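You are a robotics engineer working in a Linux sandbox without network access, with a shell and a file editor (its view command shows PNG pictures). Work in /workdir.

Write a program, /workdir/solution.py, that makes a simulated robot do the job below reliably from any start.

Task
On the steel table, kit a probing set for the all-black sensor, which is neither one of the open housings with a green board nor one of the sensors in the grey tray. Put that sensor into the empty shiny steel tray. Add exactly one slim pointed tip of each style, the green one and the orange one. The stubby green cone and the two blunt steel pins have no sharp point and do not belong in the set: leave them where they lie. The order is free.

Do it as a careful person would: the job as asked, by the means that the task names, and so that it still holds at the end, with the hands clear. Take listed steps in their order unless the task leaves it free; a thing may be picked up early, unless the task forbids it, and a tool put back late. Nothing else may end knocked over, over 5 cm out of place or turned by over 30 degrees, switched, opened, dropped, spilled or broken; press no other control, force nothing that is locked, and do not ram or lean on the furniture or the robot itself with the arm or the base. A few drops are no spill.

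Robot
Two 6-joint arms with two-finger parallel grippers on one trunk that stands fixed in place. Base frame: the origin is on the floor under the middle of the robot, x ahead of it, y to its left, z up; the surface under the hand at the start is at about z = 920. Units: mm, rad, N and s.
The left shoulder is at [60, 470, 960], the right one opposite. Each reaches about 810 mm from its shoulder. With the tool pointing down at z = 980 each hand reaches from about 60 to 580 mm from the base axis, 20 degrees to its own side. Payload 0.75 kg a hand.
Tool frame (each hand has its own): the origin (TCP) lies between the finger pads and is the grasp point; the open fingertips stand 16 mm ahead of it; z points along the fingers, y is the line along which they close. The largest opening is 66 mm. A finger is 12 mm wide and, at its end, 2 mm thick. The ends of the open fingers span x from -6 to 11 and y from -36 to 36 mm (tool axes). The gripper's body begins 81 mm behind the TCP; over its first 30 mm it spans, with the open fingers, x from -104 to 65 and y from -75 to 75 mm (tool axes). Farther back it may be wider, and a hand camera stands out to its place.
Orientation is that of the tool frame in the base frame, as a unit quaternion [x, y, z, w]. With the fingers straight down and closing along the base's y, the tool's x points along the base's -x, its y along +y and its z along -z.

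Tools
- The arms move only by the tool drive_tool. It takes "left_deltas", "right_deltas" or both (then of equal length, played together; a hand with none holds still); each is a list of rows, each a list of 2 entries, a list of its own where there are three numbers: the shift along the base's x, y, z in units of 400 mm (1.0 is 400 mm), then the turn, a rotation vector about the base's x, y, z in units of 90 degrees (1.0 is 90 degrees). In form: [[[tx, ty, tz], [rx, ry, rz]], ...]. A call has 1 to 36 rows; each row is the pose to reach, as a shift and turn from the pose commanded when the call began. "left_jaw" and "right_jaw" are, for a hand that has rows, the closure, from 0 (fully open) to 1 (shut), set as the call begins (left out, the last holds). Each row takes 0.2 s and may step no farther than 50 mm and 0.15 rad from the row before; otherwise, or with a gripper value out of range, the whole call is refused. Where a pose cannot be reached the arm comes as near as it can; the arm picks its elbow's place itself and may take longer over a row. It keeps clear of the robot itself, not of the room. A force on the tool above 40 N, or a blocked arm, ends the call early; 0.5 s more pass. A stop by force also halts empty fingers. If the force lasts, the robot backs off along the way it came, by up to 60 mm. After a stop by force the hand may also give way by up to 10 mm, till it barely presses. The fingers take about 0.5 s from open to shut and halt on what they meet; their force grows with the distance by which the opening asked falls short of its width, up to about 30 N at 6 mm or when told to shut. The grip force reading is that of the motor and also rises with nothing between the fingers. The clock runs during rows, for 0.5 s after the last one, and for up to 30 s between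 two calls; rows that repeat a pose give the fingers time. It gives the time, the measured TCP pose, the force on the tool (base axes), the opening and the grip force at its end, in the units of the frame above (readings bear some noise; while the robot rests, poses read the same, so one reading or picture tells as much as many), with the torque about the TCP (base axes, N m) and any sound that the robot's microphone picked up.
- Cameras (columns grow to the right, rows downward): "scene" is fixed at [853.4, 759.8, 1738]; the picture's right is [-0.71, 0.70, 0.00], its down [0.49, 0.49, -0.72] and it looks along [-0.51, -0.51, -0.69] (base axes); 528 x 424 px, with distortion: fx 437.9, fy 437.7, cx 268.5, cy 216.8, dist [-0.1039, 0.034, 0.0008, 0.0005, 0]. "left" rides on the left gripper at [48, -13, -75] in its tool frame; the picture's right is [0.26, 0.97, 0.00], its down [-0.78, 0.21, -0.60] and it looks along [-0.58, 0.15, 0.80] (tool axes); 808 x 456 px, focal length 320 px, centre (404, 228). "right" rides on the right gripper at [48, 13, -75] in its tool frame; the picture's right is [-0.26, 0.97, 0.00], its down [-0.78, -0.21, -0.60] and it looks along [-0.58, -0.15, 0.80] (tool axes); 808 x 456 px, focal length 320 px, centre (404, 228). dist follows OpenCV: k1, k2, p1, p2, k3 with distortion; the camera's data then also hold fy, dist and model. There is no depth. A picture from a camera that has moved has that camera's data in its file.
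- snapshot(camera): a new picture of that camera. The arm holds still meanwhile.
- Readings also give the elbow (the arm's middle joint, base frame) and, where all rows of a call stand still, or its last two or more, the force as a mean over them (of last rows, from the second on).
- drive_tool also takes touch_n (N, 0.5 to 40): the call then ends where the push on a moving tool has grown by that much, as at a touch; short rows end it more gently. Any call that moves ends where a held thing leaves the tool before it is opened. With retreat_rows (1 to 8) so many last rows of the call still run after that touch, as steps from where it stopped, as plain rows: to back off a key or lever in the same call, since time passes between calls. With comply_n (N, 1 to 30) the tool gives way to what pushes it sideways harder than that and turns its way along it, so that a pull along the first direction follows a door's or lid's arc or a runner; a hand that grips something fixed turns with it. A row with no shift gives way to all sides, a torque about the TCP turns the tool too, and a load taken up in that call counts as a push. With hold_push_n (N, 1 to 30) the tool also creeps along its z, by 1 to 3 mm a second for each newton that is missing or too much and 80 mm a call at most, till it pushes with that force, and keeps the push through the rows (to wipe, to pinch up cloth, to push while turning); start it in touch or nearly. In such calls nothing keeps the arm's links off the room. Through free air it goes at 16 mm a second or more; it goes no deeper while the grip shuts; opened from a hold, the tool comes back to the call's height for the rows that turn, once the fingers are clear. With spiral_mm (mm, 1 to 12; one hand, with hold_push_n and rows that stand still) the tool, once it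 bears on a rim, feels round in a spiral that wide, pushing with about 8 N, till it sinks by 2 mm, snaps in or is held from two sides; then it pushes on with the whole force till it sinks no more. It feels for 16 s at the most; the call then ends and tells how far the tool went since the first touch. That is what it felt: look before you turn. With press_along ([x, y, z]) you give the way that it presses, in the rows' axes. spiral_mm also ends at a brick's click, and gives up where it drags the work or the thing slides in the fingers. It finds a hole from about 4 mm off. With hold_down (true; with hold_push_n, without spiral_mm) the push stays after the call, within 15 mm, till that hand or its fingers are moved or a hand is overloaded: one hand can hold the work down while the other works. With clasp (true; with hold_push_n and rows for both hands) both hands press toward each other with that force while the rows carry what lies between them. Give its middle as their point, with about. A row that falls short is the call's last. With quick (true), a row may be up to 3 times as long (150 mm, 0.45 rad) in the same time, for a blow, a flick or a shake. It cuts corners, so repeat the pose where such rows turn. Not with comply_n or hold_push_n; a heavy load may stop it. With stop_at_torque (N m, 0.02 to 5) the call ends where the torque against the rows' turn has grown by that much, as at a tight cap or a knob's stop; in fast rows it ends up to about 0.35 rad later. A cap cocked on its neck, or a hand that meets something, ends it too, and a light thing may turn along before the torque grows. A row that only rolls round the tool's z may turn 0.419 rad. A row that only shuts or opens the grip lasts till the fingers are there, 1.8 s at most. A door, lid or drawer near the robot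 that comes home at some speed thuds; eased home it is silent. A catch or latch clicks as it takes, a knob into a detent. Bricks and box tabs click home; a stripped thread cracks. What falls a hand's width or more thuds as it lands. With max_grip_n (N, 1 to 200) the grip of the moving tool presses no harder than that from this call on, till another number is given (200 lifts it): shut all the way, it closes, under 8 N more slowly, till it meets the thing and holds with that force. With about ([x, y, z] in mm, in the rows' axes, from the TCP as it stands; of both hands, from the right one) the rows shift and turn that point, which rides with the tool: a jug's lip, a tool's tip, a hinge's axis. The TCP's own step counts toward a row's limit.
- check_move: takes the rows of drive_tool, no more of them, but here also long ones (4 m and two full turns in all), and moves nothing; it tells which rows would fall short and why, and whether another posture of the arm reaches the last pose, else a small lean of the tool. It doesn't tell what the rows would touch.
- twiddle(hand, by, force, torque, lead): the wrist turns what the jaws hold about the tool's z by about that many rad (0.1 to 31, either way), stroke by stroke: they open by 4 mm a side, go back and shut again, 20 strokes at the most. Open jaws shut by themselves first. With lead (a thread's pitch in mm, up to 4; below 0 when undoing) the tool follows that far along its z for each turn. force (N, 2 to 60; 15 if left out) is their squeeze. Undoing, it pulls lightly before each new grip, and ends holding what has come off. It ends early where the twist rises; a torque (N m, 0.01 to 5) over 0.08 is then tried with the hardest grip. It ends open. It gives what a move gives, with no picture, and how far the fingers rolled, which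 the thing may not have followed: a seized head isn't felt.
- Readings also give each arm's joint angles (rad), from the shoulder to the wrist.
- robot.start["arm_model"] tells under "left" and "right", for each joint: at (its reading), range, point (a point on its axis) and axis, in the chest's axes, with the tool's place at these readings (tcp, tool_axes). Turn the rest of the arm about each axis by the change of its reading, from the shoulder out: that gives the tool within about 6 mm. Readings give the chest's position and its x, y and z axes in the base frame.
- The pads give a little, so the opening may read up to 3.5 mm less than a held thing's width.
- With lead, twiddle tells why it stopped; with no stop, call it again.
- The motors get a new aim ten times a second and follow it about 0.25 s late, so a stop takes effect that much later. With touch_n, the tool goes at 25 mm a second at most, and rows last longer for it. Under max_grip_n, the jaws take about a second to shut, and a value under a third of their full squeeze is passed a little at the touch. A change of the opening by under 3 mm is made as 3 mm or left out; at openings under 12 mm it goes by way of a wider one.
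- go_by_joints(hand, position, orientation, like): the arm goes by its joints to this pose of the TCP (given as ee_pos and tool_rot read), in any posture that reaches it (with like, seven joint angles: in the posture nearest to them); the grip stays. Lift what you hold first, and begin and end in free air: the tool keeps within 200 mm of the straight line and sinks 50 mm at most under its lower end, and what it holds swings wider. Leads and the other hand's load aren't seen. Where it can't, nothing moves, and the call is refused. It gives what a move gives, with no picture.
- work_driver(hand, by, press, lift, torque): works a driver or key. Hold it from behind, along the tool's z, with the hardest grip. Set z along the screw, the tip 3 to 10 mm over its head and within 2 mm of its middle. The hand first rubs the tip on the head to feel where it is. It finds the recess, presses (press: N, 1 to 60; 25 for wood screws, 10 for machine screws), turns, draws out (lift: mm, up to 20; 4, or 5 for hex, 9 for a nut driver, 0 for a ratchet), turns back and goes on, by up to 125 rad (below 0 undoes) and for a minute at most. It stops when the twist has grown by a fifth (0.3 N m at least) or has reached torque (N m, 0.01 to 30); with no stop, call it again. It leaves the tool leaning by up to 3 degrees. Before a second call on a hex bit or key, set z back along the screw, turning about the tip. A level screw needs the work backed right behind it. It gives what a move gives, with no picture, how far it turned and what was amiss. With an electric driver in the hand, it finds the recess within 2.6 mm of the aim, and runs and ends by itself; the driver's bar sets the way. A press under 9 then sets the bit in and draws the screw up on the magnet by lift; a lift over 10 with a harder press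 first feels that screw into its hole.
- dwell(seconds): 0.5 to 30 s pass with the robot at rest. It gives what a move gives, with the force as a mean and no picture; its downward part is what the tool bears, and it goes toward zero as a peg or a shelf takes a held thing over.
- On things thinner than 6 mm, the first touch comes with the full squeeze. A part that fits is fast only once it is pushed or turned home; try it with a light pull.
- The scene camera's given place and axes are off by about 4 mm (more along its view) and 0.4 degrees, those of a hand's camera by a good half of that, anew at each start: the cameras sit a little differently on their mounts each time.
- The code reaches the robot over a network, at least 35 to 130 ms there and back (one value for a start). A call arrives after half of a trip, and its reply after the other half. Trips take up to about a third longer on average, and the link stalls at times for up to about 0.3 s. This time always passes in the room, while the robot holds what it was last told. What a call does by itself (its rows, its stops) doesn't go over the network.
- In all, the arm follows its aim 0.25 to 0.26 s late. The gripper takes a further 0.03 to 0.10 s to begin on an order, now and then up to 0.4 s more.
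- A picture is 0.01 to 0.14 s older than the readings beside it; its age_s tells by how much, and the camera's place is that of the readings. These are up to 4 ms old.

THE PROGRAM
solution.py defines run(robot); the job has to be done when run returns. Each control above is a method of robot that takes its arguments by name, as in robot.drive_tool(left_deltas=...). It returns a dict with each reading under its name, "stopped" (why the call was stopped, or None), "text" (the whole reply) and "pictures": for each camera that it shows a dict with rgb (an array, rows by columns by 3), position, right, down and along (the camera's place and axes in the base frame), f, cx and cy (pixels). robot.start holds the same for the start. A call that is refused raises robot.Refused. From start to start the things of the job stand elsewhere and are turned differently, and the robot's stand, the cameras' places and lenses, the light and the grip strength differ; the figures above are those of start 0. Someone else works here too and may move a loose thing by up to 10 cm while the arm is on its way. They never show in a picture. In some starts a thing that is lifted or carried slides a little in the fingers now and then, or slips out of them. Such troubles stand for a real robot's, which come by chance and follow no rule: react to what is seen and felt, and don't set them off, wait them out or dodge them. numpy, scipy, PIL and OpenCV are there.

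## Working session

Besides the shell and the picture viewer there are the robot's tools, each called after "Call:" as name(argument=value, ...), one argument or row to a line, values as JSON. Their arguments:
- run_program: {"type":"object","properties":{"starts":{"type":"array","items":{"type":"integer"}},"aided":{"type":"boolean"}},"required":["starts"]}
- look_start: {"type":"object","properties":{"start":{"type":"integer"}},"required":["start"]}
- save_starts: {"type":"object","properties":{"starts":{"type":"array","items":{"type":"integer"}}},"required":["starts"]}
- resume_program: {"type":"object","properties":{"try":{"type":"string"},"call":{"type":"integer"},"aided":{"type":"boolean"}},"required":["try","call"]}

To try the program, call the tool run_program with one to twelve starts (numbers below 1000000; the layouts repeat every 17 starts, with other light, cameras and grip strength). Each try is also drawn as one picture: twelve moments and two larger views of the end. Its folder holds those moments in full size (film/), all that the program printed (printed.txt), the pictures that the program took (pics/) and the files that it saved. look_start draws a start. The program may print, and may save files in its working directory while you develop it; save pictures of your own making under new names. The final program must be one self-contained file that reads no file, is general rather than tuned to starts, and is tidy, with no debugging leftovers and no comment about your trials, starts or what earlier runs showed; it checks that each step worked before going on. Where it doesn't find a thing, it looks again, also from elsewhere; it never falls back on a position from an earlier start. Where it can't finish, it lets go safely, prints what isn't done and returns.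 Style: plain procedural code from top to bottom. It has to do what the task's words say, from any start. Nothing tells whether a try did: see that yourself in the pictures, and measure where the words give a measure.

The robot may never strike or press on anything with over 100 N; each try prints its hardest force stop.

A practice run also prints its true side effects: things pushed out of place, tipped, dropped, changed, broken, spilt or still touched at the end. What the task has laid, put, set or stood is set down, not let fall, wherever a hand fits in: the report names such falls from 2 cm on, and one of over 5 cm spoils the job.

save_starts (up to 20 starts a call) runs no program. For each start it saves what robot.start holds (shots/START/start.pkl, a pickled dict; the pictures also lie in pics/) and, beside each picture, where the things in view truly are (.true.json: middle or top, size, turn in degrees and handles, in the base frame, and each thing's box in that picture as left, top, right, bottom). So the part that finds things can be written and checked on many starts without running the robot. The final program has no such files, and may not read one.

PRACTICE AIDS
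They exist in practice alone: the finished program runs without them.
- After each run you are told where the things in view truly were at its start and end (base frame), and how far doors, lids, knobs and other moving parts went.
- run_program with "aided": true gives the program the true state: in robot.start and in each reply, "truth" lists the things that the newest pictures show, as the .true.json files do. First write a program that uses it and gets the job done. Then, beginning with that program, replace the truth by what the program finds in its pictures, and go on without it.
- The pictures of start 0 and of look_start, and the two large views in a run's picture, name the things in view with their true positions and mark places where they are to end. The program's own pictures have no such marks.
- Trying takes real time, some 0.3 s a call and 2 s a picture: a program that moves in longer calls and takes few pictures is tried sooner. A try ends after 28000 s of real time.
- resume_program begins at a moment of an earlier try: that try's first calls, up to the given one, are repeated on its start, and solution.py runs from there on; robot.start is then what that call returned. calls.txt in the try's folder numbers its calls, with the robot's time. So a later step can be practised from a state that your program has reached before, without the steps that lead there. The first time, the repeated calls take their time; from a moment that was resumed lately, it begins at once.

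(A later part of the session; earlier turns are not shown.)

```bash
cd /workdir && cat src/e_look.py src/f_task.py src/z_debug.py
```

```text
# ---------------------------------------------------------------- looking

MIDDLE = np.array([520.0, 0.0, TABLE])      # of the part of the table that the arms can reach
SIDE = 450.0                                # the work lies between the shoulders, the grey tray beyond them
LOOKS = {'tray': (160, 0.3, 0.45), 'sensor': (170, 0.1, 0.36), 'tip': (125, 0.0, 0.33)}


def scene_view(job, picture=None):
    """A view from the scene camera, with the arms masked."""
    hidden = []
    for arm in job['arms'].values():
        pose = tool(arm)
        hidden += [placed(part, pose) for part in swollen(fingers(arm['gap']), 6) + HAND_BODY]
    return make_view(picture or job['robot'].snapshot(camera='scene')['pictures']['scene'], hidden, 0.001, 0.5)


def hand_view(job, arm, hidden):
    """A view from a hand's camera, with the fingers, their load and the hidden parts masked."""
    picture = job['robot'].snapshot(camera=arm['hand'])['pictures'][arm['hand']]
    axes = ('right', 'down', 'along')
    camera = dict(pos=np.array(picture['position']), rot=np.transpose([picture[axis] for axis in axes]))
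    camera = carried(camera, arm, tool(arm))
    picture = dict(picture, position=camera['pos'], **dict(zip(axes, camera['rot'].T)))
    own = swollen(fingers(arm['gap']), 2) + (swollen(parts_of(arm['holds']), 3) if arm['holds'] else [])
    doubts = (0.035, 7) if arm['aligned'] else (0.07, 10)
    return make_view(picture, [placed(part, tool(arm)) for part in own] + hidden, *doubts)


def look_pose(arm, point, height, least_lean, ahead, swing):
    """A pose at this height from which the hand's camera sees a point, `ahead` rad beyond the fingers' way."""
    sight = np.sin(ahead) * level_unit(heading_of(arm['gaze'])) + np.cos(ahead) * UP
    for lean in np.arange(least_lean, 0.95, 0.04):
        rot = attitude(bearing_of(arm, point) + swing, lean)
        eye, ray = rot @ arm['eye'], rot @ sight
        pos = point - eye + ray * (height + eye[2] - point[2]) / ray[2]
        if stretch(arm, pos, rot) < REACH:
            break
    return dict(pos=pos, rot=rot)


def walls_between(tray, eye, point):
    """The walls of the tray that may hide a point from the eye."""
    walls = []
    for axis in (0, 1):
        for side in (-1, 1):
            beyond = side * seen_from(np.array([eye, point]), tray)[:, axis] > TRAY_HALF[axis]
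            if beyond[0] != beyond[1]:
                spans = [(-half - 2, half + 2) for half in TRAY_HALF]
                spans[axis] = side * TRAY_HALF[axis] + np.array([-2, 2])
                walls.append(placed(block(*spans, (0, TRAY_HEIGHT + 3)), tray))
    return walls


def at_rest(things, thing):
    """A thing set level on the table or on the tray's floor."""
    tray = None if thing['name'] == 'tray' else things['tray']
    inside = tray is not None and (np.abs(seen_from(thing['pos'], tray)[:2]) < TRAY_HALF).all()
    return dict(thing, pos=np.r_[thing['pos'][:2], TABLE + TRAY_FLOOR * inside + stature(thing)],
                rot=turn(uprighting(upward(thing))) @ thing['rot'])


def learn_from(arm, things, match):
    """Correct an arm's tilt and height by a resting thing that its camera has seen; returns the thing, set right."""
    before = tool(arm)
    arm['twist'] = turn(uprighting(upward(match))) @ arm['twist']
    match = carried(match, before, tool(arm))
    thing = at_rest(things, match)
    arm['shift'] = arm['shift'] + thing['pos'] - match['pos']
    return thing


def move_tray(things, tray):
    """Note where the tray is now, and with it all that lies in it."""
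    old = things['tray']
    if old is not None:
        if tray['rot'][:, 0] @ old['rot'][:, 0] < 0:
            tray = dict(tray, rot=turn(UP * np.pi) @ tray['rot'])
        for name in kitted(things):
            things[name] = carried(things[name], old, tray)
    things['tray'] = tray


def kitted(things):
    return [name for name in KIT if things['tray'] and things[name] and in_tray(things['tray'], things[name])]


def see_tray(job, arm):
    """Find the tray in the hand's camera: align the arm by it, or note that it has been moved."""
    things = job['things']
    known = things['tray']
    view = hand_view(job, arm, swollen([part for name in kitted(things) for part in parts_of(things[name])], 3))
    matches = track(view, known)
    tray = None
    for least in ((0.53, 0.2), (0.6, 0.12), (0.7, 0.07)) if arm['aligned'] else ((0.53, 0.4), (0.7, 0.3)):
        tray = tray or best_of(view, matches, *least)
    if tray is None:
        matches += find_trays(view, known['pos'], 130)
        tray = best_of(view, matches, 0.56, 0.3)
    debug_look(job, arm, view, known, tray, matches)  # DEBUG
    if tray is None:
        return False
    tray = learn_from(arm, things, tray)
    swing = wrapped(2 * (heading_of(known['rot'][:, 0]) - heading_of(tray['rot'][:, 0]))) / 2
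    hand = tool(arm)['pos']
    shift = known['pos'] - hand - turn(UP * swing) @ (tray['pos'] - hand)
    if abs(swing) < 0.16 and np.linalg.norm(arm['shift'] + shift) < 55:
        arm['twist'], arm['shift'] = turn(UP * swing) @ arm['twist'], arm['shift'] + shift
    else:
        print('TRAY MOVED', swing, shift)  # DEBUG
        move_tray(things, tray)
    arm['aligned'] = True
    debug_arm(arm)  # DEBUG
    return True


def sensor_matches(job, view, centre, radius, tracked=()):
    """Matches of the sensor; one that has slipped from the fingers and shows no good match may have tumbled."""
    matches = find_sensors(view, centre, radius)
    if 'sensor' in job['slipped'] and best_of(view, matches + list(tracked), 0.64, 0.7) is None:
        matches += find_tumbled(view, centre, radius)
    return matches


def see_thing(job, arm, name, radius=130):
    """Find the sensor or a tip within this radius of its known place in the hand's camera."""
    things = job['things']
    known = things[name]
    view = hand_view(job, arm, walls_between(things['tray'], placed(arm['eye'], tool(arm)), known['pos']))
    if name == 'sensor':
        matches = track(view, known)
        if radius > 30:
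            matches += [match for match in sensor_matches(job, view, known['pos'], radius, matches)
                        if match['score'] > 0.56 and match['share'] > 0.6]
        thing = best_of(view, matches, 0.54, 0.35) or best_of(view, matches, 0.44, 0.6)
    else:
        matches = find_tips(view, name, known['pos'], radius + 20, known['pos'][2], known)
        thing = best_of(view, matches, 0.76, 0.5)
    debug_look(job, arm, view, known, thing, matches)  # DEBUG
    if thing is not None:
        things[name] = learn_from(arm, things, thing)
        debug_arm(arm)  # DEBUG
    return thing is not None


def look_for(job, arm, name):
    """Look at the tray or a thing with the empty hand, from up to three sides, till it is seen."""
    set_fingers(job['robot'], arm, OPENING)
    height, lean, ahead = LOOKS.get(name, LOOKS['tip'])
    point = job['things'][name]['pos'] + UP * 25 * (name in LOOKS)
    for swing, higher in ((0, 0), (0.7, 35), (-0.7, 35)):
        travel(job, arm, look_pose(arm, point, TABLE + height + higher, lean, ahead, swing))
        if see_tray(job, arm) if name == 'tray' else see_thing(job, arm, name):
            return True
    return False


def find_missing(job, view, centre, radius):
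    """Search a wide view for all that has no known place; places that misled before count for less."""
    things = job['things']
    for name in [name for name in things if things[name] is None]:
        if name == 'tray':
            matches, least = find_trays(view, centre, min(radius, 330)), (0.47, 0.5)
        elif name == 'sensor':
            matches, least = sensor_matches(job, view, centre, radius), (0.55, 0.7)
        else:
            matches, least = find_tips(view, name, centre, radius, TABLE + stature(dict(name=name))), (0.45, 0.7)
        matches = [match for match in matches if abs(match['pos'][1]) < SIDE]
        for match in matches:
            apart = [np.linalg.norm((match['pos'] - place)[:2]) for place in job['misled'][name]]
            match['credit'] = 0.7 ** np.count_nonzero(np.less(apart, 40))
        match = best_of(view, matches, *least)
        debug_look(job, None, view, None, match, matches)  # DEBUG
        if match is not None:
            things[name] = at_rest(things, dict(match, credit=1))


def search(job):
    """Search for all that has no known place: with the scene camera, then across the table with each hand's."""
    robot, things = job['robot'], job['things']
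    for arm in job['arms'].values():
        park(robot, arm)
    find_missing(job, scene_view(job), MIDDLE, 520)
    for arm in job['arms'].values():
        inward = -np.sign(arm['shoulder'][1])
        for heading in inward * np.array([0.35, 0.75, 1.1]):
            if None not in things.values():
                break
            set_fingers(robot, arm, OPENING)
            foot, outward = np.r_[arm['shoulder'][:2], TABLE], level_unit(heading)
            drive(robot, arm, dict(pos=foot + 330 * outward + 210 * UP, rot=attitude(heading)))
            find_missing(job, hand_view(job, arm, []), foot + 520 * outward, 220)
        park(robot, arm)

# ---------------------------------------------------------------- picking and placing

CARRY_LEAN = 0.7
CARRY_LOOKS = ((0, 0), (0, 0), (0.5, 0), (0, 120), (-0.5, 120))     # swing round the tray, and aim beside it
TRIES = 7                                   # for each thing


def holding(arm):
    return arm['holds'] is not None and arm['gap'] > 3


def follow(grasp, before, now, slack):
    """The grasp, shifted with its thing; None if the thing is not about where it was."""
    if np.linalg.norm(now['pos'] - before['pos']) < slack and angle_between(before['rot'], now['rot']) < 0.25:
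        return carried(grasp, before, now)
    return None


def centre_on(job, arm, name, grasp, blind):
    """Bring the open fingers round a thing and correct by its picture there; returns whether they are well placed.

    They stop short of the table first. With `blind` they do without a picture that fails to show the thing.
    """
    robot, things = job['robot'], job['things']
    low = placed(grasp['grip']['point'], things[name])[2] < TABLE + 20
    for slack in (0, 1.5, 3):
        thing = things[name]
        if not drive(robot, arm, shifted(grasp, UP * 7 * low), 15, touching=True):
            return False
        finer = follow(grasp, thing, things[name], 9) if see_thing(job, arm, name, 15) else None
        if finer is None:
            things[name] = thing
            if not blind:
                return False
        grasp = finer or grasp
        off = seen_from(grasp['pos'] + UP * 7 * low, tool(arm))
        print('  off at grasp', off.round(1), finer is not None)  # DEBUG
        if (np.abs(off) < np.add([4, 8, 6] if low else [2.5, 7, 4], slack)).all():
            return not low or drive(robot, arm, grasp, 10, touching=True)
    return False


def close_in(job, arm, name):
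    """Approach a thing in steps, looking before each; returns the grip once the open fingers are round it."""
    robot, things = job['robot'], job['things']
    grasp, blind = None, False
    for _ in range(5):
        thing, grasp = things[name], grasp or plan_grasp(arm, things, name)
        if grasp is None:
            return None
        print('  grasp', grasp['pos'].round(), 'lean', np.degrees(np.arccos(-grasp['rot'][2, 2])).round(), 'cost', round(grasp['cost'], 1), grasp['grip']['point'], grasp['grip']['axis'])  # DEBUG
        start, hand = shifted(grasp, 5 * UP - grasp['rot'] @ grasp['grip']['stand_off']), tool(arm)
        near = np.linalg.norm(grasp['pos'] - hand['pos']) < 25 and angle_between(hand['rot'], start['rot']) < 0.3
        if not (drive(robot, arm, start, 20) if near else travel(job, arm, start)):
            return None
        set_fingers(robot, arm, grasp['grip']['width'] + SPREAD)
        if see_thing(job, arm, name):
            grasp = follow(grasp, thing, things[name], 18)
        elif confirm(job, arm, name):
            grasp = None
        else:
            return None
        if grasp is not None:
            thing = things[name]
            if centre_on(job, arm, name, grasp, blind):
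                return grasp['grip']
            grasp, blind = follow(grasp, thing, things[name], 18), True
    return None


def pick(job, arm, name):
    """Pinch a thing; returns whether the fingers have closed on it."""
    robot, grip = job['robot'], close_in(job, arm, name)
    if grip is None:
        return False
    set_fingers(robot, arm, 0)
    thing, pose = job['things'][name], tool(arm)
    print('  gripped', name, arm['gap'], seen_from(placed(grip['point'], thing), pose).round(1))  # DEBUG
    if not -6 < arm['gap'] - grip['width'] < 6:
        set_fingers(robot, arm, grip['width'] + SPREAD)
        return False
    thing = shifted(thing, -pose['rot'][:, 1] * seen_from(placed(grip['point'], thing), pose)[1])
    held = dict(thing, pos=seen_from(thing['pos'], pose), rot=pose['rot'].T @ thing['rot'])
    arm.update(holds=held, grip=grip, source=pose)
    job['things'][name] = None
    return True


def set_down(job, arm, pose):
    """Lower the held thing till what is under it bears the arm; returns whether that was near the pose."""
    for deeper in (3, 7, 12, 17, 23):
        goal = shifted(pose, -UP * deeper)
        if not drive(job['robot'], arm, goal, 12, touching=True) or tool(arm)['pos'][2] - goal['pos'][2] > 4:
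            break
    print('  set down at', (tool(arm)['pos'] - pose['pos']).round(1), deeper, arm['gap'])  # DEBUG
    return tool(arm)['pos'][2] - pose['pos'][2] < 13


def deliver(job, arm):
    """Carry the held thing over the tray and set it down in it; returns whether it got there."""
    things, name = job['things'], arm['holds']['name']
    for attempt, (swing, aside) in enumerate(CARRY_LOOKS):
        height = TABLE + max(TRAY_HEIGHT + 28 + hang(arm, attitude(0, CARRY_LEAN)) + 10 * attempt, 115)
        point = things['tray']['pos'] + UP * 25
        point += aside * level_unit(bearing_of(arm, point) + swing - np.sign(arm['shoulder'][1]) * np.pi / 2)
        arrived = travel(job, arm, look_pose(arm, point, height, CARRY_LEAN, 0.3, swing))
        if not holding(arm):
            return False
        if not arrived or not see_tray(job, arm):
            continue
        tray, place = things['tray'], plan_place(arm, things, name)
        if place is None:
            return False
        print('  place', seen_from(place['pos'], tray).round(), 'lean', np.degrees(np.arccos(-place['rot'][2, 2])).round(), 'tilt', np.degrees(np.arccos(np.clip((place['rot'] @ arm['holds']['rot'])[2, 2], -1, 1))).round(), 'cost', round(place['cost'], 1))  # DEBUG
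        above = within_reach(arm, shifted(place, UP * (TRAY_HEIGHT + 26)))
        arrived = travel(job, arm, above) and (see_tray(job, arm) or attempt > 0) and things['tray'] is tray
        if arrived and np.linalg.norm(tool(arm)['pos'] - above['pos']) > 12:
            arrived = drive(job['robot'], arm, above, 15)
        if arrived and set_down(job, arm, place):
            return True
        if not holding(arm):
            return False
    return False


def put_back(job, arm):
    """Set the held thing down where it was picked up."""
    for _ in range(3):
        travel(job, arm, shifted(arm['source'], UP * 30))
        if not holding(arm) or set_down(job, arm, arm['source']):
            break


def let_go(job, arm):
    """Note where the thing should now lie, open the fingers a little and lift the hand off."""
    robot, things, held, pose = job['robot'], job['things'], arm['holds'], tool(arm)
    print('  let go', arm['gap'], pose['pos'].round())  # DEBUG
    things[held['name']] = at_rest(things, dict(held, pos=placed(held['pos'], pose), rot=pose['rot'] @ held['rot']))
    set_fingers(robot, arm, arm['grip']['width'] + RELEASE)
    arm['holds'] = None
    rise(robot, arm, max(pose['pos'][2] + 45, TABLE + 95))


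def confirm(job, arm, name):
    """Look for the tray or a thing where it is thought to be; forget that place if it is not there."""
    if look_for(job, arm, name):
        return True
    job['misled'][name].append(job['things'][name]['pos'])
    job['things'][name] = None
    return False


def nearest_arm(job, name):
    """The arm that is nearer to a thing, with the other one parked."""
    pos = job['things'][name]['pos']
    arm, other = sorted(job['arms'].values(), key=lambda arm: np.linalg.norm(pos - arm['shoulder']))
    park(job['robot'], other)
    return arm


def undone(job):
    """What is not in the tray, or has fallen or toppled into it and is still to be set down."""
    return [name for name in KIT if name not in kitted(job['things']) or name in job['fallen']]


def hemmed_in(arm, things, name):
    """Whether a tip lies in the tray with too little room for the fingers to take it up again."""
    if name == 'sensor' or name not in kitted(things):
        return False
    grasp = plan_grasp(arm, things, name)
    return grasp is None or grasp['cost'] > 6


def kit(job, name):
    """One attempt at getting a thing into the tray."""
    arm = nearest_arm(job, name)
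    if not (arm['aligned'] or confirm(job, arm, 'tray')) or not confirm(job, arm, name):
        return
    if hemmed_in(arm, job['things'], name):
        job['fallen'].discard(name)
    if name not in undone(job) or not pick(job, arm, name):
        return
    if debug_picked(job, arm, name): job['fallen'].add(name); job['slipped'].add(name); let_go(job, arm); confirm(job, arm, name); return  # DEBUG
    if not deliver(job, arm):
        arm['aligned'] = False
        if holding(arm):
            put_back(job, arm)
    if holding(arm) and 'up' not in arm['holds']:
        job['fallen'].discard(name)
    else:
        print('SLIPPED' if not holding(arm) else 'TURNED', name, tool(arm)['pos'].round())  # DEBUG
        job['fallen'].add(name)
        job['slipped'].add(name)
    let_go(job, arm)
    confirm(job, arm, name)


def kit_all(job):
    """Kit the things in turn; one that gives trouble waits for the others before its last tries."""
    things, tries = job['things'], job['tries']
    while any(tries[name] < TRIES for name in undone(job)):
        name = min(undone(job), key=lambda name: (tries[name] >= TRIES, tries[name] >= 3))
        tries[name] += 1
        print('=== kit', name, tries[name])  # DEBUG
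        if things['tray'] is None or things[name] is None:
            search(job)
        if things['tray'] is not None and things[name] is not None:
            kit(job, name)


def run(robot):
    things = dict.fromkeys(('tray',) + KIT)
    arms = {hand: make_arm(robot.start, hand) for hand in ('left', 'right')}
    job = dict(robot=robot, arms=arms, things=things, misled={name: [] for name in things},
               tries=dict.fromkeys(KIT, 0), fallen=set(), slipped=set())
    debug_start(job)  # DEBUG
    find_missing(job, scene_view(job, robot.start['pictures']['scene']), MIDDLE, 520)
    kit_all(job)
    print('=== check')  # DEBUG
    for name in kitted(things)[::-1]:
        confirm(job, nearest_arm(job, name), name)
    kit_all(job)
    for arm in arms.values():
        park(robot, arm)
    missing = [name for name in KIT if name not in kitted(things)]
    debug_end(job, job['tries'])  # DEBUG
    print('Not seen in the tray: ' + ', '.join(missing) if missing else 'The sensor and both tips lie in the tray.')

# DEBUG HELPERS
DBG = dict(n=0, truth=None, log=[], clock=0, moves=[])
np.set_printoptions(suppress=True, precision=2, linewidth=200)


def print(*a):
    import builtins
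    with open('log.txt', 'a') as f:
        builtins.print(*a, file=f)
    if str(a[0]).startswith(('END', 'Not seen', 'TRAY', '   UNREACH', 'SLIPPED', 'TURNED', 'TEST')):
        builtins.print(*a)
    if str(a[0]).startswith('STOP'):
        builtins.print(*a[:3], DBG['clock'])


def debug_start(job):
    DBG['truth'] = job['robot'].start.get('truth')
    import time
    DBG['t0'] = time.process_time()


TEST, TUMBLE = '', False


def debug_picked(job, arm, name):
    rng = np.random.default_rng(int(abs(job['robot'].start['right_ee_pos'][0] * 1000 + job['robot'].start['left_ee_pos'][1] * 10 + job['robot'].start['pictures']['scene']['rgb'].sum())))
    tray, robot = job['things']['tray'], job['robot']
    if TEST.startswith('drop') and name.startswith(TEST[5:]) and job['tries'][name] == 1 and not DBG.get('dropped'):
        DBG['dropped'] = True
        way = level_unit(heading_of(arm['pos'] - tray['pos']) + rng.uniform(-.2, .9) * (1 if arm['hand'] == 'left' else -1))
        reach = (TRAY_HALF / np.abs(way @ tray['rot'])[:2]).min()
        offset = rng.uniform(-12, 32) if name == 'sensor' else rng.uniform(-70, 30)
        spot = tray['pos'] + way * (reach + offset)
        rot = attitude(bearing_of(arm, spot) + rng.uniform(-.3, .3), rng.uniform(0.45, 0.7))
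        if TUMBLE:
            spot = tray['pos'] + way * (reach + rng.choice([-85, 95, 95]))
            for _ in range(200):
                rot = attitude(bearing_of(arm, spot) + rng.uniform(-2.5, 2.5), rng.uniform(-1.2, -0.85))
                if strain(arm, spot + UP * 120, rot) < 4: break
            else:
                rot = attitude(bearing_of(arm, spot) + 2.5, -1.0)
            rise(robot, arm, TABLE + 190)
        held = placed(np.vstack(parts_of(arm['holds'])).mean(0), dict(pos=np.zeros(3), rot=rot))
        travel(job, arm, dict(pos=np.r_[(spot - held)[:2], TABLE + TRAY_HEIGHT + 28 + hang(arm, rot)], rot=rot))
        print('TEST drop', name, 'offset', round(offset), spot.round())
        set_fingers(robot, arm, 60)
        rise(robot, arm, tool(arm)['pos'][2] + 25)
        set_fingers(robot, arm, 0)
        return True


def debug_reply(arm, reply):
    DBG['clock'] = reply['clock']
    force = np.linalg.norm(reply[arm['hand'] + '_wrist_force'])
    DBG['force'] = max(DBG.get('force', 0), force)
    if force > 24:
        print('     force', reply[arm['hand'] + '_wrist_force'], 'at', arm['pos'].round(), 'gap', arm['gap'])
    if 'sound' in reply['text'].lower() or 'thud' in reply['text'].lower():
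        print('   SOUND', [l for l in reply['text'].split('\n') if 'sound' in l.lower() or 'thud' in l.lower()])


def debug_arm(arm):
    print('      twist', np.degrees(turn_between(np.eye(3), arm['twist'])).round(1), 'shift', arm['shift'].round(1))


def debug_look(job, arm, view, known, found, matches):
    import pickle
    DBG['n'] += 1
    best = sorted(matches, key=lambda m: -m['score'])[:3]
    name = (known or found or (matches[0] if matches else dict(name='?')))['name']
    text = f"  look {DBG['n']} t={DBG['clock']:.0f} {arm['hand'] if arm else 'wide'} {name}: "
    if found:
        text += f"{found['pos'].round(1)} yaw {np.degrees(heading_of(found['rot'][:, 0])):.0f} tilt {np.degrees(np.linalg.norm(uprighting(found['rot'][:, 2]))):.1f} score {found['score']:.2f} share {found['share']:.2f}"
        if known:
            text += f" moved {(found['pos'] - known['pos']).round(1)}"
    else:
        text += 'NONE ' + ' '.join(f"{m['score']:.2f}/{m['share']:.2f}/{m.get('darker', 0):.2f}" for m in best)
    print(text)
    image = np.ascontiguousarray((view['rgb'][..., ::-1] * (0.6 + 0.4 * view['clear'][..., None])).astype(np.uint8))
    for thing, colour in ((known, (255, 200, 0)), (found or (best[0] if best else None), (0, 255, 0) if found else (0, 0, 255))):
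        if thing:
            for u in project(view, edges_of(view, thing)[0]):
                cv2.circle(image, tuple(np.round(u).astype(int)), 1, colour, -1)
    cv2.putText(image, f"{DBG['n']} {name}", (8, 22), 0, 0.7, (0, 255, 255), 2)
    cv2.imwrite(f"look{DBG['n']:02d}.jpg", image)
    keep = {k: view[k] for k in ('pos', 'axes', 'focal', 'centre', 'dist', 'tilt_doubt', 'height_doubt')}
    DBG['log'].append(dict(n=DBG['n'], view=keep, png=cv2.imencode('.png', view['rgb'])[1], clear=np.packbits(view['clear'] > 0), known=known, found=found,
                           tool=arm and tool(arm), holds=arm and arm['holds'], gap=arm and arm['gap'], things=dict(job['things'])))
    pickle.dump(DBG['log'][-1], open(f"look{DBG['n']:02d}.pkl", 'wb'))


def debug_end(job, tries):
    import time, pickle
    pickle.dump(DBG['moves'], open('moves.pkl', 'wb'))
    tray = job['things']['tray']
    print('END', list(tries.values()), 'looks', DBG['n'], 'clock', DBG['clock'], 'force', round(DBG.get('force', 0)), 'cpu', round(time.process_time() - DBG['t0']),
          [seen_from(job['things'][n]['pos'], tray)[:2].round().tolist() for n in KIT if tray and job['things'][n]])
```

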